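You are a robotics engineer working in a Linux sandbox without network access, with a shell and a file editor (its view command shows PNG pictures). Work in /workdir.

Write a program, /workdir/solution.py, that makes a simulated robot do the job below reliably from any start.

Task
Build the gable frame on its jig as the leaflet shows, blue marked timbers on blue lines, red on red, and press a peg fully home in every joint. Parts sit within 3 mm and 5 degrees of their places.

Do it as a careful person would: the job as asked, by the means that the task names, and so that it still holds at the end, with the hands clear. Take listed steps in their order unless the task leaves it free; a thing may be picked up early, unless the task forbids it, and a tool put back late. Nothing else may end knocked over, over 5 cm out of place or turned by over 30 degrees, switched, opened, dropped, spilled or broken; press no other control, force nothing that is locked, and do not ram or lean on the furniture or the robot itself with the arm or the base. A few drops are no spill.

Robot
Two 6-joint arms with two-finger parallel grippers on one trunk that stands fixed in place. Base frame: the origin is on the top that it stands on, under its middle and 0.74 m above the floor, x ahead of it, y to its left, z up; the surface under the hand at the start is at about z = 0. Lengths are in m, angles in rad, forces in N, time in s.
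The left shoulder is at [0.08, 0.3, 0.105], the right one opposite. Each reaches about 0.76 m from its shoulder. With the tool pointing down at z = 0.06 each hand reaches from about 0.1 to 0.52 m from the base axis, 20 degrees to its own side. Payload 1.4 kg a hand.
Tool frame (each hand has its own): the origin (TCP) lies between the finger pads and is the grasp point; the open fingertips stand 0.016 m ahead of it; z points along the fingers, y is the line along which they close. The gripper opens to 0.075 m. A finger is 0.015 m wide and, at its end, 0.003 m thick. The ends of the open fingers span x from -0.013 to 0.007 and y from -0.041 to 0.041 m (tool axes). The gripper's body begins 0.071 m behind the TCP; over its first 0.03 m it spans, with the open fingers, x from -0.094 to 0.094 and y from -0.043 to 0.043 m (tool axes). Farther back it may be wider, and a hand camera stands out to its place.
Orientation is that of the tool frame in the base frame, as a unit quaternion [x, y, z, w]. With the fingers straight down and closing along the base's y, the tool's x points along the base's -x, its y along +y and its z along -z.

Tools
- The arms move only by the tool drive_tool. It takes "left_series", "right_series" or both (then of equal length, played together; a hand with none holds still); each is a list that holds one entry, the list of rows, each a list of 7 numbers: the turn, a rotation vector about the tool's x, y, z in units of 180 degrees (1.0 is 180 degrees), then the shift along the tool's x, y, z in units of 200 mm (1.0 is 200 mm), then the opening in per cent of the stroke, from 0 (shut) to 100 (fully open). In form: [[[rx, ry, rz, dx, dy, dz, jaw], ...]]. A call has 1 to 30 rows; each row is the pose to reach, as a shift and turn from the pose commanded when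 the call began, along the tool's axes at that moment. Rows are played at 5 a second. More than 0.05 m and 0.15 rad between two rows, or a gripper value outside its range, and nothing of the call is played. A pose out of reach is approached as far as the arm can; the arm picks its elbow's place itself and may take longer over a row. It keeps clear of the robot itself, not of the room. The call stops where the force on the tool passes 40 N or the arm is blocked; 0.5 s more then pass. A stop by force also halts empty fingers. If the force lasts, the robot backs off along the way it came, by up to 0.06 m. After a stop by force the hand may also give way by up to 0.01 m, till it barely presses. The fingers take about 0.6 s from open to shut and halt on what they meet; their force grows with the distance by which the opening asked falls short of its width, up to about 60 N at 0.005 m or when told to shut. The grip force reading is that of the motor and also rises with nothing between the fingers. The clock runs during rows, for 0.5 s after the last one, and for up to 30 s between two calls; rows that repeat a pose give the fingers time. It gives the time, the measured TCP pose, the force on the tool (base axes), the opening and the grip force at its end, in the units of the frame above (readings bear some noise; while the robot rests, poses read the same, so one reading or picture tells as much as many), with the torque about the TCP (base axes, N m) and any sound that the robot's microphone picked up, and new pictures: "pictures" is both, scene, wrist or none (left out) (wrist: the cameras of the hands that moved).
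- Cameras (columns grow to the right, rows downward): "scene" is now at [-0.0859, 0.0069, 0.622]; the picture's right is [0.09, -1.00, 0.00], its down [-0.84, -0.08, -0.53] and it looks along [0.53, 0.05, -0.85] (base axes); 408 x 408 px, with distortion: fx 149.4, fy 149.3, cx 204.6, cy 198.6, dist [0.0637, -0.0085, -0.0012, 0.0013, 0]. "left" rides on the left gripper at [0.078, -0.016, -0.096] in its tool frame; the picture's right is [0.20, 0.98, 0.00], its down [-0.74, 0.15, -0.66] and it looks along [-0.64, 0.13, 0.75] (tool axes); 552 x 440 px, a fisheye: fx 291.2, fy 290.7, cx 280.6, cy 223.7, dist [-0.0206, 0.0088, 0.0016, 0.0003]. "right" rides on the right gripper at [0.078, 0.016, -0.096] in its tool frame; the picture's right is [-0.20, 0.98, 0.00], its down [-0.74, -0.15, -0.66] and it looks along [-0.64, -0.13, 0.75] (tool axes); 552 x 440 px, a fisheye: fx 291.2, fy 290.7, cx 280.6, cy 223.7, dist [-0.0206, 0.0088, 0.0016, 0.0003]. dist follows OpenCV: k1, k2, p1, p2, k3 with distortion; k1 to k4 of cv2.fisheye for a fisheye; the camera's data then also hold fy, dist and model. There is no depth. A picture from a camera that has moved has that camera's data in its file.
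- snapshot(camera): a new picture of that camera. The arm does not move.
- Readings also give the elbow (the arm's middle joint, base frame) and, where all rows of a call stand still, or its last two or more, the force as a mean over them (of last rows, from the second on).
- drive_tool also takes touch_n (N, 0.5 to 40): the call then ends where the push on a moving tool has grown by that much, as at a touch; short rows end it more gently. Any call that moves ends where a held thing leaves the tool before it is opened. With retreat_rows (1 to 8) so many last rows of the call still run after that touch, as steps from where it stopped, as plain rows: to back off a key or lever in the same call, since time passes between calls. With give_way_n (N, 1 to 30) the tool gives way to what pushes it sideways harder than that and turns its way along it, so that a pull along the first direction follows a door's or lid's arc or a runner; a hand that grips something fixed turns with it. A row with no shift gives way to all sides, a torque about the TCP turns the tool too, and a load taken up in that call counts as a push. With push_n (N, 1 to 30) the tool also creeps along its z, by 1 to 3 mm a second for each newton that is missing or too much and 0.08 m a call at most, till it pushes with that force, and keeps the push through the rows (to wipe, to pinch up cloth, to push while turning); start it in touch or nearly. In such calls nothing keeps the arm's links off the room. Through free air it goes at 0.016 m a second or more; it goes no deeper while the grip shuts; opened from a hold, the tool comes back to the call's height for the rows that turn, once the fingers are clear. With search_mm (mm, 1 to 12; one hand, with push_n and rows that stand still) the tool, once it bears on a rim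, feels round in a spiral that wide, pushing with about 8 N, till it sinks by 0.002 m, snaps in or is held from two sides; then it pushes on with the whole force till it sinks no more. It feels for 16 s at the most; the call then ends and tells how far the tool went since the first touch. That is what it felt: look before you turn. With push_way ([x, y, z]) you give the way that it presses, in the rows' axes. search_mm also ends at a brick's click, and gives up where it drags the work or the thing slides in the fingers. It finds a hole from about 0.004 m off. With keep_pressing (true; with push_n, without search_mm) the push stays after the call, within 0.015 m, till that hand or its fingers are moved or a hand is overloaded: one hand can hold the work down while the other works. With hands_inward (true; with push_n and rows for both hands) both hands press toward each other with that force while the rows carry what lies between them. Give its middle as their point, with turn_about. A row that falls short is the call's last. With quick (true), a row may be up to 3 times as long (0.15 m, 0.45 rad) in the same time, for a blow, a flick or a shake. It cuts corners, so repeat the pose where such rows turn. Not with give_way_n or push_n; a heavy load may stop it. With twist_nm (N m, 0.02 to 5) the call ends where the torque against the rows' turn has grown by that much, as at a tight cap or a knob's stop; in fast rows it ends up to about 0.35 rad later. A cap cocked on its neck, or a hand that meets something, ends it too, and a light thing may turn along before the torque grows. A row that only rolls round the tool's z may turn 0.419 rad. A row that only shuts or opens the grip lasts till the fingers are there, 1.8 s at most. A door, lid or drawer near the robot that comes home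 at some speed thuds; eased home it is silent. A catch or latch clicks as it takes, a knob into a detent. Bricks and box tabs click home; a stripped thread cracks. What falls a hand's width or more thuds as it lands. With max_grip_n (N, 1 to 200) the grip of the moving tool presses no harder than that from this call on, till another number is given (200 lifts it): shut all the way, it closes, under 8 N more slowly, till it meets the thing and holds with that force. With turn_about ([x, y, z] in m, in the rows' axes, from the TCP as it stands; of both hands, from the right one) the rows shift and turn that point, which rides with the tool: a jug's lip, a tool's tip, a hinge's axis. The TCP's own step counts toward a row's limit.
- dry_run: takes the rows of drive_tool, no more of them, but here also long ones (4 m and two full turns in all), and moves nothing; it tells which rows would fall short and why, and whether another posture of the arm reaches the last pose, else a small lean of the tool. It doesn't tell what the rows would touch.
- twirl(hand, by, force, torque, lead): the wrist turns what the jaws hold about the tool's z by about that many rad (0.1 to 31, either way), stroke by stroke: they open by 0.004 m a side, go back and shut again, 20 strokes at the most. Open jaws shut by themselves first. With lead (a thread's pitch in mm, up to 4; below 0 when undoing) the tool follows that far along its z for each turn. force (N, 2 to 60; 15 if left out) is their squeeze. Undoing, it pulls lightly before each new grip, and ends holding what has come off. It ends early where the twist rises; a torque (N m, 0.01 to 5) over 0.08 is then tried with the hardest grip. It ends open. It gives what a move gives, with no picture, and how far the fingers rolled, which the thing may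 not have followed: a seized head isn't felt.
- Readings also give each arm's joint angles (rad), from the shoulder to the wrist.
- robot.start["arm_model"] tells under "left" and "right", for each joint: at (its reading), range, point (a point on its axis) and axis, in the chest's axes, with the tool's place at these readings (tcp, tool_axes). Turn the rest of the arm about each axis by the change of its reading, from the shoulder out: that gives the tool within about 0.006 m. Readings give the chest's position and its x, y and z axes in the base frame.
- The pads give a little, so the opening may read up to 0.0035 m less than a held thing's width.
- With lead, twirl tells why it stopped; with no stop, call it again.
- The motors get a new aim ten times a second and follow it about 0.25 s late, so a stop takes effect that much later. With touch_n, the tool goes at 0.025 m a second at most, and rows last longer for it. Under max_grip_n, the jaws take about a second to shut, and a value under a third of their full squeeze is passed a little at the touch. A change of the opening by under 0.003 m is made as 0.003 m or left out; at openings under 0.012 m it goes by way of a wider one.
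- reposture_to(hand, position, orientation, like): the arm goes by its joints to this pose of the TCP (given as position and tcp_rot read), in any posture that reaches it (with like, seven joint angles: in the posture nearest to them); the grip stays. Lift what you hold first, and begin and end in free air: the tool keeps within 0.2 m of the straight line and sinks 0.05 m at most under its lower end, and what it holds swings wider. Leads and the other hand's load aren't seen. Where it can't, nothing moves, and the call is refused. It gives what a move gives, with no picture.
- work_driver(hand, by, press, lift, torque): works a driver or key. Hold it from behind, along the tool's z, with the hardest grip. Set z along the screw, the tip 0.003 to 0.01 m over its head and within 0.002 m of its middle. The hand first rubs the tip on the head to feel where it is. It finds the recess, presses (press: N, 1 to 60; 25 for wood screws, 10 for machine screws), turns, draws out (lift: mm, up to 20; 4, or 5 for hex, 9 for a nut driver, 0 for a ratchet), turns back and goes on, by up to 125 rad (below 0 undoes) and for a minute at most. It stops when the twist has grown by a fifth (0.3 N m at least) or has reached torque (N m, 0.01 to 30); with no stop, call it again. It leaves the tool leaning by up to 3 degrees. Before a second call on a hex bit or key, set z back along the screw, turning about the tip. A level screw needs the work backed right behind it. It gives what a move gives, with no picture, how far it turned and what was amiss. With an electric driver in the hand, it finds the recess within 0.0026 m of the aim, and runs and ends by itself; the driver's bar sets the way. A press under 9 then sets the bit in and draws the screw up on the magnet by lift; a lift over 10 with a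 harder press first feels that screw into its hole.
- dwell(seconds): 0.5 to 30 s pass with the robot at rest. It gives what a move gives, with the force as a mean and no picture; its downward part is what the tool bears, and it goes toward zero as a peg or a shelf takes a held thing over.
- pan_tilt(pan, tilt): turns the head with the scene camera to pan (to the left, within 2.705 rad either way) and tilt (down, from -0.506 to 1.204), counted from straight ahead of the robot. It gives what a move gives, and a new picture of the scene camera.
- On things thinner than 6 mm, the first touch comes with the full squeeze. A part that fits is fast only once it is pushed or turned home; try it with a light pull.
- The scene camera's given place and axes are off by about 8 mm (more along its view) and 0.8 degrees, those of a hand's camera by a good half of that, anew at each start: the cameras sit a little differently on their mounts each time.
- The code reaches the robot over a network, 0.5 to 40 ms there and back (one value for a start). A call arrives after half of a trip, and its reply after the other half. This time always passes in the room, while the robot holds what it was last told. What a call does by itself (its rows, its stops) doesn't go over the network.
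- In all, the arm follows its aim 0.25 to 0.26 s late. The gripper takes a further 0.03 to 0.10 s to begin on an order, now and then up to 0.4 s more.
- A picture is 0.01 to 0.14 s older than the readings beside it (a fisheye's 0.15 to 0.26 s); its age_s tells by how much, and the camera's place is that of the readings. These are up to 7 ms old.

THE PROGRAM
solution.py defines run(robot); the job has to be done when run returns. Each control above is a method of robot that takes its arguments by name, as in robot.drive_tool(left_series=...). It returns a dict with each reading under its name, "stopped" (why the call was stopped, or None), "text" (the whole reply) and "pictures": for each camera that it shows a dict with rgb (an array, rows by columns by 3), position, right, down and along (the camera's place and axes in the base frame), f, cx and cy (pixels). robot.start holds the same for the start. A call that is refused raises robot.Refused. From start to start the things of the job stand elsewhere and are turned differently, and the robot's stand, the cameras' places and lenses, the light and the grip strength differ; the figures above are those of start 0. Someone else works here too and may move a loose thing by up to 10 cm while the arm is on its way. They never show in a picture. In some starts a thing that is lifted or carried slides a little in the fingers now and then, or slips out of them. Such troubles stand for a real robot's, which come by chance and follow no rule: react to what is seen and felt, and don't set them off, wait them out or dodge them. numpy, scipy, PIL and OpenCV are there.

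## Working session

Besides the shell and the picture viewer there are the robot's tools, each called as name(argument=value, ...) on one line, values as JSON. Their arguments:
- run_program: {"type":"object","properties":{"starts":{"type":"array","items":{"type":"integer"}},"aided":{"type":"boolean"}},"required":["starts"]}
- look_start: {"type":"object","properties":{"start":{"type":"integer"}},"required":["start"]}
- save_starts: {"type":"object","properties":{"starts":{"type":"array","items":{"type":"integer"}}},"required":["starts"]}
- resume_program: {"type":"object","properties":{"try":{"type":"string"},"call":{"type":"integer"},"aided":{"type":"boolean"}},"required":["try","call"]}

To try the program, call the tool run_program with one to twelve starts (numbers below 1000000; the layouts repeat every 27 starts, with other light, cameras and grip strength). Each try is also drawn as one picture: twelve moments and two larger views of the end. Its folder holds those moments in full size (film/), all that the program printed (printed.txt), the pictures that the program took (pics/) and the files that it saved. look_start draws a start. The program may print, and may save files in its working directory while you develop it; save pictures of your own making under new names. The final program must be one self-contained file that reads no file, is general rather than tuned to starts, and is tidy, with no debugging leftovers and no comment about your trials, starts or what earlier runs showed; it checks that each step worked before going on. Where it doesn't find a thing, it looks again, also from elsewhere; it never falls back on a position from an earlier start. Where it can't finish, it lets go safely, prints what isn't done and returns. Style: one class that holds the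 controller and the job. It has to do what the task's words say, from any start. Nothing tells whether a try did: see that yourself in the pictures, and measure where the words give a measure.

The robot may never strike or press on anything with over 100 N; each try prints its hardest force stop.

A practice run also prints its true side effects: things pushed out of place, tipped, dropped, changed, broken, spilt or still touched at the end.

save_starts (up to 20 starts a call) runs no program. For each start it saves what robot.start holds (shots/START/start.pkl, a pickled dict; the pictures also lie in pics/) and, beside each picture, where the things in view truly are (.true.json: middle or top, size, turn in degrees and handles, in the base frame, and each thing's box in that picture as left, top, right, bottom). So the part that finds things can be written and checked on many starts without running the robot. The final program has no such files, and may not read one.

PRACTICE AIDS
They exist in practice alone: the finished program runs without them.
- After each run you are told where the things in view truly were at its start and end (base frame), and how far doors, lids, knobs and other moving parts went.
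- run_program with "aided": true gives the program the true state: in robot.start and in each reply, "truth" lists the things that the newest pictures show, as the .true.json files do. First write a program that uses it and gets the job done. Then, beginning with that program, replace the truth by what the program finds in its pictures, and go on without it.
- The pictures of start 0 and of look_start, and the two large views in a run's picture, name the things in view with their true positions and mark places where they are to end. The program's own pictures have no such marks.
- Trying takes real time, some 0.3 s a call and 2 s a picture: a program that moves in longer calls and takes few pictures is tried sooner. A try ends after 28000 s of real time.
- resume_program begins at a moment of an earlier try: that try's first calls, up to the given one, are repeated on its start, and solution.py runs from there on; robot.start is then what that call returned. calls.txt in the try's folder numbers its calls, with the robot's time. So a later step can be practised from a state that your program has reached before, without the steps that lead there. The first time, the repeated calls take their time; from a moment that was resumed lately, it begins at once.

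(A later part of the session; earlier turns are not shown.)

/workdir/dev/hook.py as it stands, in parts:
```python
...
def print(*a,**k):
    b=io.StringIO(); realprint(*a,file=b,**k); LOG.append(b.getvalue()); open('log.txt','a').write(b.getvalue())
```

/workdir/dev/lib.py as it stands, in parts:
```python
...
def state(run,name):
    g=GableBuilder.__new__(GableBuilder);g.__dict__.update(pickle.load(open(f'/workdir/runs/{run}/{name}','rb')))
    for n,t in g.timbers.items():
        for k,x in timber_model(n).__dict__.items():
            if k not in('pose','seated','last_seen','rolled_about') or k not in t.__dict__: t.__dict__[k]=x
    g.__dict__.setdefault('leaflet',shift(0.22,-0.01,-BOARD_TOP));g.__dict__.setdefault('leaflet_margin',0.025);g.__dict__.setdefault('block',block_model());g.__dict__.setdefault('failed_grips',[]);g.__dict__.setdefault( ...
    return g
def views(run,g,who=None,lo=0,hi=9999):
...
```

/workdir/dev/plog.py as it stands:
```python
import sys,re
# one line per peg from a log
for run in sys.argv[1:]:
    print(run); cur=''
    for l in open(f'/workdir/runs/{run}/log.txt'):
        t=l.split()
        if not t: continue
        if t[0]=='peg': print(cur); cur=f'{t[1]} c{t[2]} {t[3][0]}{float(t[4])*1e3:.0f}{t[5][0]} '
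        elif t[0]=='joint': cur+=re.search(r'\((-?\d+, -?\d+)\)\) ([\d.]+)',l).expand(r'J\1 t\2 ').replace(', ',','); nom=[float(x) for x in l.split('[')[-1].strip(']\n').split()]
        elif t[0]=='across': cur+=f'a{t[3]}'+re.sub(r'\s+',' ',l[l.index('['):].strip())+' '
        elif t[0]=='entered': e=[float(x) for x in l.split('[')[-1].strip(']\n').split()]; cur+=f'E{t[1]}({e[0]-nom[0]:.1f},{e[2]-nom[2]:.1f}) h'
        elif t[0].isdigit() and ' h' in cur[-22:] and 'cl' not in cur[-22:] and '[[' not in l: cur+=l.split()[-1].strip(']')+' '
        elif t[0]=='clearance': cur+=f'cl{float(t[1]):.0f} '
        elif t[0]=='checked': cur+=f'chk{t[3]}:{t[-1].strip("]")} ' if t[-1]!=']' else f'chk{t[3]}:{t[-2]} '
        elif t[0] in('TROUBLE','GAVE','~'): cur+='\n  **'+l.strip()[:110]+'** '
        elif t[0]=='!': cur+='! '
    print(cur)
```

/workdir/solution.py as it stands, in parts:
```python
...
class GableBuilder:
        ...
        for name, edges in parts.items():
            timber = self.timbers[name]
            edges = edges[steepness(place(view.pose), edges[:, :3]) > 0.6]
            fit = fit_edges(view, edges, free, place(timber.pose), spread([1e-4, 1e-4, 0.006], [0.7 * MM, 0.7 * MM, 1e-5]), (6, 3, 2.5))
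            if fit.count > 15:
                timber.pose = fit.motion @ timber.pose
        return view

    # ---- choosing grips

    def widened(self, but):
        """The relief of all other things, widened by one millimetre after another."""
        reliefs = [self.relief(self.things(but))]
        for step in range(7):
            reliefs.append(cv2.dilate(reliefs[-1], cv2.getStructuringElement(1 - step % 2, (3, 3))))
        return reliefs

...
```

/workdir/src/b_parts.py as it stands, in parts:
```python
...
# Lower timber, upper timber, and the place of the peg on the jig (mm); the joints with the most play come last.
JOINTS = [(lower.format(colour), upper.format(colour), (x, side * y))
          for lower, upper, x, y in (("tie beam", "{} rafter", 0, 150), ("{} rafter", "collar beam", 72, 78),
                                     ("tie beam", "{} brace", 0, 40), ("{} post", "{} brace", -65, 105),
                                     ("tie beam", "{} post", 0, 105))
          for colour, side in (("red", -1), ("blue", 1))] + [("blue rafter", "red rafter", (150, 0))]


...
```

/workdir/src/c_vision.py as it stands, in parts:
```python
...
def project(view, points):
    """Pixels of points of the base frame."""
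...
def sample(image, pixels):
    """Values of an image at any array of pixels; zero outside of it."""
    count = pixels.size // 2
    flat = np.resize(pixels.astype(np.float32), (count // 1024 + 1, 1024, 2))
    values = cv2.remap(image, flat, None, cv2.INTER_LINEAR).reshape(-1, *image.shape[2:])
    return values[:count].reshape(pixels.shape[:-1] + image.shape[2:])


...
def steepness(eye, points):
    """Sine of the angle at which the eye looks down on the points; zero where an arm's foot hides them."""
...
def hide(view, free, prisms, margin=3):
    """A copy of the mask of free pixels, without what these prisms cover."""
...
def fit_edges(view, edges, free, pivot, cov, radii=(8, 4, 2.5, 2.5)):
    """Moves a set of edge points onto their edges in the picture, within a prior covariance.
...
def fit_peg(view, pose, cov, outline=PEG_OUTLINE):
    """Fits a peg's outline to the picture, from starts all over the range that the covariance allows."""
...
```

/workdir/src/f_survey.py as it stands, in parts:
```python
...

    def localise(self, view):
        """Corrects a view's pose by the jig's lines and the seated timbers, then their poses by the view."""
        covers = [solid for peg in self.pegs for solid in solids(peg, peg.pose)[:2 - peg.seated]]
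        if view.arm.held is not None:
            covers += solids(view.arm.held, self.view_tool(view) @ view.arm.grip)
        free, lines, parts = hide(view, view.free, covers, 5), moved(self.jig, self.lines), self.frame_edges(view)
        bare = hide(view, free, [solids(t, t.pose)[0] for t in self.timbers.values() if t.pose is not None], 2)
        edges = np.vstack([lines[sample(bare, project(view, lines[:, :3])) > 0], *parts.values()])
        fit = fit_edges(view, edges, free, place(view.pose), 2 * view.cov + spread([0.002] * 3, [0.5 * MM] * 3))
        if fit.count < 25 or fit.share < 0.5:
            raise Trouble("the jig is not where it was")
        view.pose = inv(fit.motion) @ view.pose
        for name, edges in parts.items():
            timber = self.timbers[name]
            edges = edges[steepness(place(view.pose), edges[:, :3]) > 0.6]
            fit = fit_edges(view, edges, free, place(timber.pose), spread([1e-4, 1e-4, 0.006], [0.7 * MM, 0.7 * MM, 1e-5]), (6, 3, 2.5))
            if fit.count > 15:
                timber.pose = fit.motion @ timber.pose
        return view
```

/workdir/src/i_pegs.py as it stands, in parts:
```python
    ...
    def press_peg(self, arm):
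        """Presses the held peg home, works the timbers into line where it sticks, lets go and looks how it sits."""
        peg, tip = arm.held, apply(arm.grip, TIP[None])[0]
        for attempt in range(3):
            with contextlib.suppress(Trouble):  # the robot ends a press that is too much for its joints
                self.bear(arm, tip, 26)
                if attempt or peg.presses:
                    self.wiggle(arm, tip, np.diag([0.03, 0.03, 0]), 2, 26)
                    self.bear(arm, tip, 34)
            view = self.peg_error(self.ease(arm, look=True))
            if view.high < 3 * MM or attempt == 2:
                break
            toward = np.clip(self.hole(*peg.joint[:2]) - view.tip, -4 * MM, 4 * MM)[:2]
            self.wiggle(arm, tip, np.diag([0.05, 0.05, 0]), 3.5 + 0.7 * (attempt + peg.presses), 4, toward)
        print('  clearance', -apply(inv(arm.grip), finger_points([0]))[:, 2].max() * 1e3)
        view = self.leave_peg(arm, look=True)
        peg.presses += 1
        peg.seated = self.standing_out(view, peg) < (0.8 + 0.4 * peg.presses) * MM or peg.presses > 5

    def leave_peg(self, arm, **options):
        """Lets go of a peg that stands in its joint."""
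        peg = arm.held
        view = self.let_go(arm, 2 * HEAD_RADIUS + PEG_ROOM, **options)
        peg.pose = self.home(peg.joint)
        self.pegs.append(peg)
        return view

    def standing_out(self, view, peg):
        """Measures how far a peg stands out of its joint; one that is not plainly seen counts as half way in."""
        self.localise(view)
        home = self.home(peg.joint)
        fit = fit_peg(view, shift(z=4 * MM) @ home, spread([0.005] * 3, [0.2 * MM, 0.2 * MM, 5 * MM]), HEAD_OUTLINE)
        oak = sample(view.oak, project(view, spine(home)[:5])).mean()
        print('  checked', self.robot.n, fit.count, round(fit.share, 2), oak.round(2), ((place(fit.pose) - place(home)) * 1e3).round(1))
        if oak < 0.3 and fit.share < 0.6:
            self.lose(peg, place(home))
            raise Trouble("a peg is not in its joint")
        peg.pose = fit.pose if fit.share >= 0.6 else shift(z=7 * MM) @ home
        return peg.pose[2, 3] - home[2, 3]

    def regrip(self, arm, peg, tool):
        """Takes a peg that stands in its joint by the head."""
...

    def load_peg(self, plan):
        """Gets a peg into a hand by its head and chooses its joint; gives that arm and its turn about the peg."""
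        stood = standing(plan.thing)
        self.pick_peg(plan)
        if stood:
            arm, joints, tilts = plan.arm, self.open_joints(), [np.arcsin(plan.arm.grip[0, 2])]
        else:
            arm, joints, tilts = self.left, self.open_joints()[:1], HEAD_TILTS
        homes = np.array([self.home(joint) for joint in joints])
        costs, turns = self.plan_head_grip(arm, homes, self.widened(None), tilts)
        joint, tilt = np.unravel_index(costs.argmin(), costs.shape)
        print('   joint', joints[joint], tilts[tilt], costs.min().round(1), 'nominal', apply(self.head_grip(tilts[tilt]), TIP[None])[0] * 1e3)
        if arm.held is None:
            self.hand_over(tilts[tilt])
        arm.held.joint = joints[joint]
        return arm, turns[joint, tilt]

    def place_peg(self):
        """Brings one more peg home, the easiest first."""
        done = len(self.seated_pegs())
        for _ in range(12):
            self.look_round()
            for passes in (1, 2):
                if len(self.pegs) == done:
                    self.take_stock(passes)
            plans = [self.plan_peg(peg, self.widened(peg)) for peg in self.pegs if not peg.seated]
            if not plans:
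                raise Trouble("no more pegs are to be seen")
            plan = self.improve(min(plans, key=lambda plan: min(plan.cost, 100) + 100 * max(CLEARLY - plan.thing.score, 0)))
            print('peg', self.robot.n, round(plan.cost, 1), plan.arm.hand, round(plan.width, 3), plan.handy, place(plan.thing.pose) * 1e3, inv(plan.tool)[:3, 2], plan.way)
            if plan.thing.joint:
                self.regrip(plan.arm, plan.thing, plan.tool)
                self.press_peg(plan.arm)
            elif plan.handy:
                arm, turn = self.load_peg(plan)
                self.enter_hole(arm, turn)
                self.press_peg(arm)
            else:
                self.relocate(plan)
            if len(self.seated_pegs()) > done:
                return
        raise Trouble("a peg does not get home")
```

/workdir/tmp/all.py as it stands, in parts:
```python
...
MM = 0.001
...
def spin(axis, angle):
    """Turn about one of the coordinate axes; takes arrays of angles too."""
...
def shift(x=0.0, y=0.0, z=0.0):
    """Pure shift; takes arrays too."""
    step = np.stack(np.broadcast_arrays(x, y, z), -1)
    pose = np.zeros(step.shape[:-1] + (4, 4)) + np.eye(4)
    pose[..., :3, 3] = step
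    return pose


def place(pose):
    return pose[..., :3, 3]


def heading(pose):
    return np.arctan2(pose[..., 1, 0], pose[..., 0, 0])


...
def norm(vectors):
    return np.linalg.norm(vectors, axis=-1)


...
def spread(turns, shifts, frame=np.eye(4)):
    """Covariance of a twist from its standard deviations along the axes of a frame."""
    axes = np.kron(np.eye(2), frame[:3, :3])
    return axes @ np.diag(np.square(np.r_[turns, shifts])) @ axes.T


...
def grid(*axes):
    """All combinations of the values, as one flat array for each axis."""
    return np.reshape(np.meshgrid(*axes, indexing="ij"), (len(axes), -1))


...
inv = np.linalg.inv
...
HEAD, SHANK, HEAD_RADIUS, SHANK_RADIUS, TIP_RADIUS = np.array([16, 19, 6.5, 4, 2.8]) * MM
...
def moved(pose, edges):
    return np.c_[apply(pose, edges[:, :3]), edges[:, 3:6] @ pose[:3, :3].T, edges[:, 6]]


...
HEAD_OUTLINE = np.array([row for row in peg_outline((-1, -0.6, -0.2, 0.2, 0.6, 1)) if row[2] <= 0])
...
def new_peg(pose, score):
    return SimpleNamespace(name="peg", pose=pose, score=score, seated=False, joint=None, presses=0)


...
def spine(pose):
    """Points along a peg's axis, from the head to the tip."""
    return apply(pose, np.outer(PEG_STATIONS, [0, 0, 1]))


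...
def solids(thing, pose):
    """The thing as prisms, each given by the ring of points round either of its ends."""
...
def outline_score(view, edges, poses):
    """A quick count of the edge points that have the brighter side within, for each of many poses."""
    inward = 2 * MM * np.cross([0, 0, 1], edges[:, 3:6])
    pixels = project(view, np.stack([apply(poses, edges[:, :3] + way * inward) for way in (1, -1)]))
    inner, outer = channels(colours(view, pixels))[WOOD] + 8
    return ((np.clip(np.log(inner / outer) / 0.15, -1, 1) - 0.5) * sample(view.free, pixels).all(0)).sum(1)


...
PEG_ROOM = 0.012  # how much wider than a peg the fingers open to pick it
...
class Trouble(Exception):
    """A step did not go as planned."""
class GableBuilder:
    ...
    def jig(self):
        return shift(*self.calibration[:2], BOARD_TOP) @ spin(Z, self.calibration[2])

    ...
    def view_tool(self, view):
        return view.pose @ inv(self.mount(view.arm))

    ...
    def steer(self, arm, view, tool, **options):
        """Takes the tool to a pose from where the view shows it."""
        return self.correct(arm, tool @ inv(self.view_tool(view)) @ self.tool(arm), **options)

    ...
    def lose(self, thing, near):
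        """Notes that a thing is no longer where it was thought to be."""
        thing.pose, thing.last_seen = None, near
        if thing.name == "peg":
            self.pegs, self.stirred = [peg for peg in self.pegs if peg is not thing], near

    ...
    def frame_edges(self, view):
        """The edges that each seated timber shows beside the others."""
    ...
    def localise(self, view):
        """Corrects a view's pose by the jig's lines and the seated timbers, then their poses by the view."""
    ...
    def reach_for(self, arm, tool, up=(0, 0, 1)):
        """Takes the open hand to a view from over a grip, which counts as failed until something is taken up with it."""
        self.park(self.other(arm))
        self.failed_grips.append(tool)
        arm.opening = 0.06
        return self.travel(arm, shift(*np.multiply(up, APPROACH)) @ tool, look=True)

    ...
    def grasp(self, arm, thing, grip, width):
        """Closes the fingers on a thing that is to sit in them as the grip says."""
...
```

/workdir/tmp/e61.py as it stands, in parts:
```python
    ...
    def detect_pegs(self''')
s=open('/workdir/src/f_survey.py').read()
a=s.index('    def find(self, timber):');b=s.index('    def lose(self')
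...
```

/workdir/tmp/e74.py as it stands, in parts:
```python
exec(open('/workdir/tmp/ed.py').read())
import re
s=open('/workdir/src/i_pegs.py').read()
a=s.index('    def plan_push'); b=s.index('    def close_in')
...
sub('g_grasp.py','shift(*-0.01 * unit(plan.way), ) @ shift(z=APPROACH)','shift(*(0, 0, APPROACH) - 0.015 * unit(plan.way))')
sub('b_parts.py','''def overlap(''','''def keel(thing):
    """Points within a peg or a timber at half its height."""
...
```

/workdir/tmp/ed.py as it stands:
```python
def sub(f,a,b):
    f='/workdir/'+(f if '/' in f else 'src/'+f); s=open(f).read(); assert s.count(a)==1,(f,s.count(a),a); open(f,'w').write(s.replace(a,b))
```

```bash
cd /workdir; rm tmp/checkviews.pkl; python3 - <<'E'
exec(open('tmp/ed.py').read())
sub('i_pegs.py','''        view = self.leave_peg(arm, look=True)
        peg.presses += 1
        peg.seated = self.standing_out(view, peg) < (0.8 + 0.4 * peg.presses) * MM or peg.presses > 5
''','''        peg.presses += 1
        self.check_peg(self.leave_peg(arm, look=True), peg)
''')
s=open('src/i_pegs.py').read(); a=s.index('    def standing_out'); b=s.index('    def load_peg')
s=s[:a]+'''    def check_peg(self, view, peg):
        """Measures how far a peg stands out of its joint and notes whether it is home; an unclear one is not."""
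        self.localise(view)
        home = self.home(peg.joint)
        ray = place(home) - place(view.pose)
        cov = spread([0.005] * 3, [0.2 * MM, MM, 5 * MM], spin(Z, np.arctan2(ray[1], ray[0])))
        fit = fit_peg(view, shift(z=4 * MM) @ home, cov, HEAD_OUTLINE)
        oak = sample(view.oak, project(view, spine(home)[:5])).mean()
        print('  checked', self.robot.n, fit.count, round(fit.share, 2), oak.round(2), ((place(fit.pose) - place(home)) * 1e3).round(1))
        if oak < 0.3 and fit.share < 0.6:
            self.lose(peg, place(home))
            raise Trouble("a peg is not in its joint")
        peg.pose = fit.pose if fit.share >= 0.6 else shift(z=4 * MM) @ home
        peg.seated = peg.pose[2, 3] - home[2, 3] < (1.2 + 0.4 * peg.presses) * MM or peg.presses > 5

    def press_again(self, arm, peg, tool):
        """Takes another look at a peg that stands in its joint and, if it is not home, presses it by the head."""
        view = self.reach_for(arm, peg.pose @ tool)
        self.check_peg(view, peg)
        if peg.seated:
            return
        arm.opening = 2 * HEAD_RADIUS + PEG_ROOM
        for lift in (0.02, 0, 0, 0):
            view = self.localise(self.steer(arm, view, shift(z=lift) @ peg.pose @ tool, pace=0.006, look=True))
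            print('    regrip', self.robot.n, ((place(self.view_tool(view)) - place(peg.pose @ tool)) * 1e3).round(1))
            if norm(place(self.view_tool(view)) - place(peg.pose @ tool)) < 1.8 * MM:
                break
        self.grasp(arm, peg, inv(self.view_tool(view)) @ peg.pose, 2 * HEAD_RADIUS)
        self.press_peg(arm)

'''+s[b:]
open('src/i_pegs.py','w').write(s)
sub('i_pegs.py','''                self.regrip(plan.arm, plan.thing, plan.tool)
                self.press_peg(plan.arm)
''','''                self.press_again(plan.arm, plan.thing, plan.tool)
''')
E
sed -n '/^def exposed/,/^def well_marked/p' src/c_vision.py
cat > tmp/t100.py <<'E'
exec(open('/workdir/dev/lib.py').read())
def shares(g,v):
    covers=[solid for peg in g.pegs for solid in solids(peg,peg.pose)[:2-peg.seated]]
    if v.held and v.grip is not None: covers+=solids(new_peg(np.eye(4),1) if v.held=='peg' else g.timbers[v.held],g.view_tool(v)@v.grip)
    free=hide(v,v.free,covers,5); out={}
    for name,edges in g.frame_edges(v).items():
        t=g.timbers[name]; edges=edges[steepness(place(v.pose),edges[:,:3])>0.6]
        fit=fit_edges(v,edges,free,place(t.pose),spread([1e-4,1e-4,0.006],[.7*MM,.7*MM,1e-5]),(6,3,2.5))
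        if fit.count: out[name]=(round(fit.count/fit.share),round(fit.share,2))
    return out
g=state('040_start7','trouble405.pkl'); g.robot=SimpleNamespace(n=0)
for n in (399,401,410,414,448,453): print(n,shares(g,views('040_start7',g,None,n,n)[0]))
A=[]
for run in ('040_start7','040_start5','040_start9','040_start10'):
  for k in (2,5,8):
    g=state(run,f'p{k}.pkl'); g.robot=SimpleNamespace(n=0); lo=int([l for l in open(f'runs/{run}/log.txt') if f'saved p{k}.' in l][0].split()[4])
    for v in views(run,g,'enter_hole',lo,lo+45)[:6]:
        v.arm.held=None
        try: g.localise(v)
        except Trouble: print('fail',run,v.n); continue
        A+=[s for s in shares(g,v).values()]
A=np.array(A); m=A[:,0]>40; print(m.sum(),np.percentile(A[m,1],[0,1,5,20,50]))
E
python3 tmp/t100.py
```

```text
def exposed(view, thing, pose):
    """The thing's edge points at this pose, except those hidden in notches and those beside a sliver of a side face."""
    points, eye = thing.edges[:, :3], place(inv(pose) @ view.pose)
    passing = points + (eye - points) * (points[:, 2] / (points[:, 2] - eye[2]))[:, None]
    hidden = (np.min([outside(face, passing) for face in thing.faces], 0) < MM) & (points[:, 2] < 0)
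    facing = (np.cross(thing.edges[:, 3:6], [0, 0, 1]) * unit(eye - points)).sum(1)
    side = facing * thing.height / norm(eye - points) * view.picture["f"]
    sliver = (side > 0.7) & (side < 5) & (outside(thing.outline, points) > -0.1 * MM)
    return moved(pose, thing.edges[~hidden & ~sliver])


def fit_thing(view, thing, pose, cov, pivot=None, **options):
    """Fits a flat thing to the picture; the evidence weighs the edge points that fit against those that do not."""
    fit = fit_edges(view, exposed(view, thing, pose), view.free, place(pose) if pivot is None else pivot, cov, **options)
    fit.pose = fit.motion @ pose
    fit.evidence = fit.count * (3 - 2 / max(fit.share, 0.01))
    return fit


def guess_poses(views, thing, ground):
    """Poses of a flat thing that put two of its holes or marks onto two in the pictures."""
    keys = [(key, key_places(views, kind, ground + thing.height + key[2])) for kind, key in thing.keys[::-1][:6]]
    poses = []
    for (a, starts), (b, ends) in itertools.combinations(keys, 2):
        spans = (ends - starts[:, None])[..., :2]
        i, j = np.nonzero(np.abs(norm(spans) - norm((b - a)[:2])) < 2.5 * MM + 0.02 * norm(b - a))
        turn = np.arctan2(*spans[i, j].T[::-1]) - np.arctan2(*(b - a)[1::-1])
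        poses.append(shift(*((starts[i] + ends[j]) / 2).T) @ spin(Z, turn) @ shift(*-(a + b) / 2))
    return np.concatenate(poses)


def outline_score(view, edges, poses):
    """A quick count of the edge points that have the brighter side within, for each of many poses."""
    inward = 2 * MM * np.cross([0, 0, 1], edges[:, 3:6])
    pixels = project(view, np.stack([apply(poses, edges[:, :3] + way * inward) for way in (1, -1)]))
    inner, outer = channels(colours(view, pixels))[WOOD] + 8
    return ((np.clip(np.log(inner / outer) / 0.15, -1, 1) - 0.5) * sample(view.free, pixels).all(0)).sum(1)


def well_marked(view, thing, pose):
399 {'tie beam': (24, 1.0), 'red post': (31, 0.94), 'red brace': (51, 1.0), 'blue rafter': (25, 1.0), 'red rafter': (75, 1.0), 'collar beam': (35, 1.0)}
401 {'tie beam': (16, 1.0), 'red brace': (28, 1.0), 'blue rafter': (8, 1.0), 'collar beam': (37, 1.0)}
410 {'tie beam': (30, 0.97), 'blue brace': (16, 1.0), 'red rafter': (40, 0.4), 'collar beam': (36, 0.72)}
414 {'tie beam': (25, 0.72), 'red post': (9, 0.11), 'red brace': (35, 0.83), 'red rafter': (23, 0.39), 'collar beam': (17, 0.76)}
448 {'tie beam': (20, 0.85), 'red post': (20, 0.7), 'red brace': (29, 1.0), 'blue rafter': (10, 0.4), 'red rafter': (65, 0.23)}
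453 {'tie beam': (18, 1.0), 'red brace': (17, 1.0), 'blue rafter': (13, 1.0), 'red rafter': (50, 0.06), 'collar beam': (27, 0.48)}
48 [0.83  0.839 0.881 0.96  1.   ]
```

```bash
cd /workdir; cat dev/x21.py; python3 - <<'E'
exec(open('tmp/ed.py').read())
s=open('src/f_survey.py').read(); a=s.index('    def localise')
s=s[:a]+'''    def track(self, view, timber, edges, free):
        """Brings a seated timber's pose up to date; tells whether it had to be sought, having been pushed aside."""
        def fit_from(start):
            fit = fit_edges(view, moved(start, edges), free, place(timber.pose), cov, (6, 3, 2.5))
            fit.pose = fit.motion @ start @ timber.pose
            return fit

        edges = edges[steepness(place(view.pose), edges[:, :3]) > 0.6]
        cov = spread([1e-4, 1e-4, 0.006], [0.7 * MM, 0.7 * MM, 1e-5])
        fit = fit_from(np.eye(4))
        pushed = fit.share < 0.6 and (sample(free, project(view, edges[:, :3])) > 0).sum() >= 20
        if pushed:
            turn, x, y = grid(*np.linspace(-1, 1, 11) * np.c_[[0.12, 0.015, 0.015]])
            starts = timber.pose @ shift(x, y) @ spin(Z, turn) @ inv(timber.pose)
            merits = outline_score(view, edges, starts) - norm(np.c_[turn / 0.04, x / 0.004, y / 0.004])
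            fit = max(map(fit_from, starts[np.argsort(-merits)[:8]]), key=lambda fit: fit.count)
            print('    sought', self.robot.n, timber.name, fit.count, round(fit.share, 2), (place(inv(timber.pose) @ fit.pose) * 1e3).round(1), round(heading(inv(timber.pose) @ fit.pose), 3))
        if fit.count > 15 and fit.share > (0.85 if pushed else 0):
            timber.pose = fit.pose
            return pushed
        return False

    def localise(self, view):
        """Corrects a view's pose by the jig's lines and the seated timbers, then their poses by the view."""
        covers = [solid for peg in self.pegs for solid in solids(peg, peg.pose)[:2 - peg.seated]]
        if view.arm.held is not None:
            covers += solids(view.arm.held, self.view_tool(view) @ view.arm.grip)
        reckoned, free, lines = view.pose, hide(view, view.free, covers, 5), moved(self.jig, self.lines)
        for _ in range(3):
            view.pose = reckoned
            bare = hide(view, free, [solids(t, t.pose)[0] for t in self.timbers.values() if t.pose is not None], 2)
            parts = self.frame_edges(view)
            edges = np.vstack([lines[sample(bare, project(view, lines[:, :3])) > 0], *parts.values()])
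            fit = fit_edges(view, edges, free, place(reckoned), 2 * view.cov + spread([0.002] * 3, [0.5 * MM] * 3))
            found = fit.count >= 25 and fit.share >= 0.5
            if found:
                view.pose = inv(fit.motion) @ reckoned
            if not any([self.track(view, self.timbers[name], edges, free) for name, edges in parts.items()]):
                break
        if not found:
            raise Trouble("the jig is not where it was")
        return view
'''
open('src/f_survey.py','w').write(s)
E
cat > tmp/t101.py <<'E'
exec(open('/workdir/dev/lib.py').read())
def off(g): return [(n[:10],np.round((place(t.pose)-place(g.jig@t.seat))[:2]*1e3,1).tolist(),round(heading(inv(g.jig@t.seat)@t.pose),3)) for n,t in g.timbers.items() if n in('collar beam','red rafter','blue rafter','tie beam')]
for ns in ((410,414,448),(414,),(448,453)):
    g=state('040_start7','trouble405.pkl'); g.robot=SimpleNamespace(n=0)
    for n in ns:
        v=views('040_start7',g,None,n,n)[0]; t=time.time()
        try: g.localise(v)
        except Trouble as e: print(e)
        print(n,round(time.time()-t,2),off(g))
E
python3 tmp/t101.py
```

```text
def run(robot):
    g=hooked(robot,'033_start3/trouble212.pkl'); g.take(robot.start)
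    t=g.timbers['blue rafter']
    try:
        g.recover()
        up=g.find(t); print('found',up,place(t.pose@shift(z=-.01)),t.pose[2,:2]); dump(g,'found.pkl')
        for i in range(6):
            g.turn_over(t); dump(g,f'turned{i}.pkl')
            up=g.find(t); print('found',up,place(t.pose@shift(z=-.01)),t.pose[2,:2],[(x['centre'],x['yaw'],x['tilt']) for x in g.reply['truth'] if x['name']=='blue marked rafter'])
            if up and i>0: break
    except Exception: print('CRASH',traceback.format_exc()[-900:])
    realprint(''.join(l[:200].strip()+'\n' for l in LOG if 'saved' not in l)[-3500:])
    sought 0 red rafter 42 0.95 [-0.7 -8.   0. ] -0.073
410 0.5 [('tie beam', [0.8, 0.9], np.float64(0.001)), ('blue rafte', [-0.2, 0.7], np.float64(0.012)), ('red rafter', [5.0, -5.1], np.float64(-0.069)), ('collar bea', [3.4, 1.4], np.float64(0.012))]
414 0.14 [('tie beam', [0.8, 0.9], np.float64(0.0)), ('blue rafte', [-0.2, 0.7], np.float64(0.012)), ('red rafter', [4.9, -5.1], np.float64(-0.07)), ('collar bea', [3.7, 1.4], np.float64(0.013))]
448 0.14 [('tie beam', [0.7, 0.9], np.float64(-0.0)), ('blue rafte', [2.0, 0.9], np.float64(0.024)), ('red rafter', [4.8, -5.2], np.float64(-0.069)), ('collar bea', [4.0, 1.4], np.float64(0.015))]
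414 0.12 [('tie beam', [-0.3, 1.5], np.float64(0.001)), ('blue rafte', [-0.2, 0.7], np.float64(0.012)), ('red rafter', [1.0, -0.7], np.float64(0.002)), ('collar bea', [-0.7, 1.3], np.float64(0.0))]
    sought 0 red rafter 55 0.85 [-3.8 -4.5  0. ] -0.07
448 0.27 [('tie beam', [-0.4, 1.5], np.float64(-0.0)), ('blue rafte', [-0.2, 0.7], np.float64(0.012)), ('red rafter', [-0.1, 1.0], np.float64(0.004)), ('collar bea', [-0.7, 1.3], np.float64(0.0))]
    sought 0 red rafter 47 0.96 [-3.9 -5.3 -0. ] -0.069
    sought 0 collar beam 23 0.82 [-3.  -2.6 -0. ] 0.02
    sought 0 collar beam 24 0.77 [-3.  -2.6 -0. ] 0.019
453 0.63 [('tie beam', [-0.3, 1.5], np.float64(-0.003)), ('blue rafte', [-0.4, 0.9], np.float64(0.013)), ('red rafter', [1.1, -5.6], np.float64(-0.066)), ('collar bea', [-0.7, 1.3], np.float64(0.0))]
```

```bash
cd /workdir; cp src/f_survey.py tmp/f_survey_track.py; python3 - <<'E'
exec(open('tmp/ed.py').read())
old=open('runs/040_start7/solution.py').read(); a=old.index('    def localise'); b=old.index('    # ---- choosing grips')
s=open('src/f_survey.py').read(); s=s[:s.index('    def track(')]+old[a:b].rstrip()+'\n'
open('src/f_survey.py','w').write(s)
sub('b_parts.py','''JOINTS = [(lower.format(colour), upper.format(colour), (x, side * y))
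          for lower, upper, x, y in (("tie beam", "{} rafter", 0, 150), ("{} rafter", "collar beam", 72, 78),
                                     ("tie beam", "{} brace", 0, 40), ("{} post", "{} brace", -65, 105),
                                     ("tie beam", "{} post", 0, 105))
          for colour, side in (("red", -1), ("blue", 1))] + [("blue rafter", "red rafter", (150, 0))]
''','''JOINTS = [("blue rafter", "red rafter", (150, 0))] + [
    (lower.format(colour), upper.format(colour), (x, side * y))
    for lower, upper, x, y in (("tie beam", "{} rafter", 0, 150), ("{} rafter", "collar beam", 72, 78),
                               ("tie beam", "{} brace", 0, 40), ("{} post", "{} brace", -65, 105),
                               ("tie beam", "{} post", 0, 105))
    for colour, side in (("red", -1), ("blue", 1))]
''')
E
sed -n 20,33p src/b_parts.py; sed -n '/^def timber_model/,/^def jig_lines/p' src/b_parts.py; tail -22 src/f_survey.py | head -5; for s in 4 5 7 8 10 12; do python3 dev/plog.py 040_start$s | cut -c1-150 > tmp/pl$s.txt; done; cat tmp/pl10.txt
```

```text
# line (mm), slant of the two ends, colour, and place of the mark (mm).
TIMBERS = {
    "tie beam": ((0, 0), 90, 370, (0, 0), WHITE, None),
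    "blue post": ((-62, 105), 0, 146, (0, 0), BLUE, -51.5),
    "red post": ((-62, -105), 0, 146, (0, 0), RED, -51.5),
    "blue brace": ((-32.5, 72.5), -45, 123, (1, -1), BLUE, 0),
    "red brace": ((-32.5, -72.5), 45, 123, (-1, 1), RED, 0),
    "blue rafter": ((62.3, 87.7), -45, 270, (0, 0), BLUE, -35),
    "red rafter": ((62.3, -87.7), 45, 270, (0, 0), RED, -35),
    "collar beam": ((72, 0), 90, 187.1, (-1, 1), WHITE, None),
}
# Lower timber, upper timber, and the place of the peg on the jig (mm); the joints with the most play come last.
JOINTS = [("blue rafter", "red rafter", (150, 0))] + [
    (lower.format(colour), upper.format(colour), (x, side * y))
def timber_model(name):
    """A timber with its notches, its seat on the jig, and the timber that it meets at each hole."""
    middle, angle, length, slants, colour, mark = TIMBERS[name]
    seat = shift(*np.multiply(middle, MM), HEIGHT) @ spin(Z, np.radians(angle))
    ends = [(-length * MM / 2, slants[0]), (length * MM / 2, slants[1])]
    holes, cuts, mates = [], list(ends), []
    for lower, upper, at in JOINTS:
        if name in (lower, upper):
            along = (inv(seat) @ [*np.multiply(at, MM), 0, 1])[0]
            holes.append((along, 0, -HEIGHT / 2 if name == lower else 0))
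            mates.append(upper if name == lower else lower)
            if name == lower:
                cross = np.radians(TIMBERS[upper][1] - angle)
                reach = (HALF + NOTCH_PLAY) / abs(np.sin(cross))
                cuts += [(min(along + way * reach, ends[1][0]), 1 / np.tan(cross)) for way in (-1, 1)]
    cuts.sort()
    faces = [strip(a, b) for a, b in zip(cuts[::2], cuts[1::2]) if b[0] - a[0] > MM]
    timber = flat_thing(name, strip(*ends), HEIGHT, faces, holes, colour, mark if mark is None else mark * MM)
    timber.seat, timber.mates, timber.colour, timber.length = seat, mates, colour, length * MM
    timber.rolled_about = np.zeros(3)
    return timber


def jig_lines(timbers):
            parts[timber.name] = edges[np.all(beside, 0) | (norm(edges[:, None, :3] - tops) < 5 * MM).any(1)]
        return parts

    def localise(self, view):
        """Corrects a view's pose by the jig's lines and the seated timbers, then their poses by the view."""
040_start10

255 c0.7 r8T J0,-150 t0.26 a1.0[-2.2 -0. -1.2] E0(-2.6,-0.8) h cl3 chk1.0:-0.6 
284 c1.0 r8T J0,150 t0.26 a0.78[ 2.1 0. -2.4] E0(2.2,-2.1) h0.2 cl3 chk1.0:-0.3 
313 c1.1 r8T J72,-78 t0.4 a0.89[-0.2 0. -2.2] E7(2.0,0.8) h-2.5 cl6 chk0.86:-0.1 
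394 c1.1 r8T J72,78 t0.26 a0.75[ 0.4 -0. -1.5] E0(1.3,-0.7) h-0.2 cl4 chk0.86:-0.2 
423 c1.2 r8T J0,-40 t0.26 a1.0[-1.5 -0. 0.2] E1(-0.5,-0.7) h cl4 chk0.9:0.2 
458 c1.3 r8T J0,40 t0.26 a1.0[-0.4 -0. -2.1] E0(-0.5,-0.2) h-2.5 cl4 chk0.86:0.4 
487 c6.5 r13F 
500 c0.7 r8T J-65,-105 t0.26 a1.0[0.4 0. 0.6] E2(1.1,-0.3) h0.1 cl5 chk0.81:0.4 
542 c4.6 r8T J-65,105 t0.26 a1.0[ 1.3 -0. -1.6] E1(1.2,-3.5) h0.6 cl2 chk0.76:0.8 
577 c6.6 r13F 
590 c0.8 r8T J0,-105 t0.26 a1.0[-2.2 -0. -0.6] E1(-1.8,-2.0) h0.6 cl2 chk0.81:1. 
624 c7.1 r13F 
637 c0.7 r8T J0,105 t0.26 a1.0[ 0.1 -0. -1.3] E0(0.2,-2.7) h0.2 cl2 chk0.86:0.6 
715 c5.1 r8T J150,0 t0.4 a1.0[ 2.5 0. -3.5] E0(1.4,-3.2) h0.1 cl2 chk0.76:0. 
```

```bash
cd /workdir; ls; cat dev/build.sh; wc -l src/*; grep -n "JOINTS" -r src | head -20
```

```text
dev
pics
runs
shots
solution.py
src
start0
tmp
#!/bin/bash
# build.sh [experiment file]: without an argument, the clean solution (debug lines = single-quoted prints and dumps are dropped)
cd /workdir; if [ -z "$1" ]; then cat src/*.py | grep -vE "^\s*(print\('|dump\()" > solution.py; else cat src/*.py dev/hook.py $1 > solution.py; fi
python3 -c "import ast;ast.parse(open('solution.py').read())" && wc -l solution.py
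   236 src/a_geometry.py
   193 src/b_parts.py
   388 src/c_vision.py
   165 src/d_control.py
   237 src/e_motion.py
   245 src/f_survey.py
   202 src/g_grasp.py
   210 src/h_timbers.py
   312 src/i_pegs.py
    40 src/j_job.py
  2228 total
src/f_survey.py:125:            wanted = new.score > CLEARLY or len(self.pegs) < len(JOINTS)
src/h_timbers.py:184:        return {i: self.hole(upper, lower) - self.hole(lower, upper) for i, (lower, upper, _) in enumerate(JOINTS)
src/i_pegs.py:154:        return [joint for joint in JOINTS if joint not in [peg.joint for peg in self.pegs]]
src/b_parts.py:32:JOINTS = [("blue rafter", "red rafter", (150, 0))] + [
src/b_parts.py:97:    for lower, upper, at in JOINTS:
src/j_job.py:14:            while len(self.seated_pegs()) < len(JOINTS):
src/j_job.py:34:        undone += [f"no peg is home in the joint of {lower} and {upper}" for lower, upper, at in JOINTS
```

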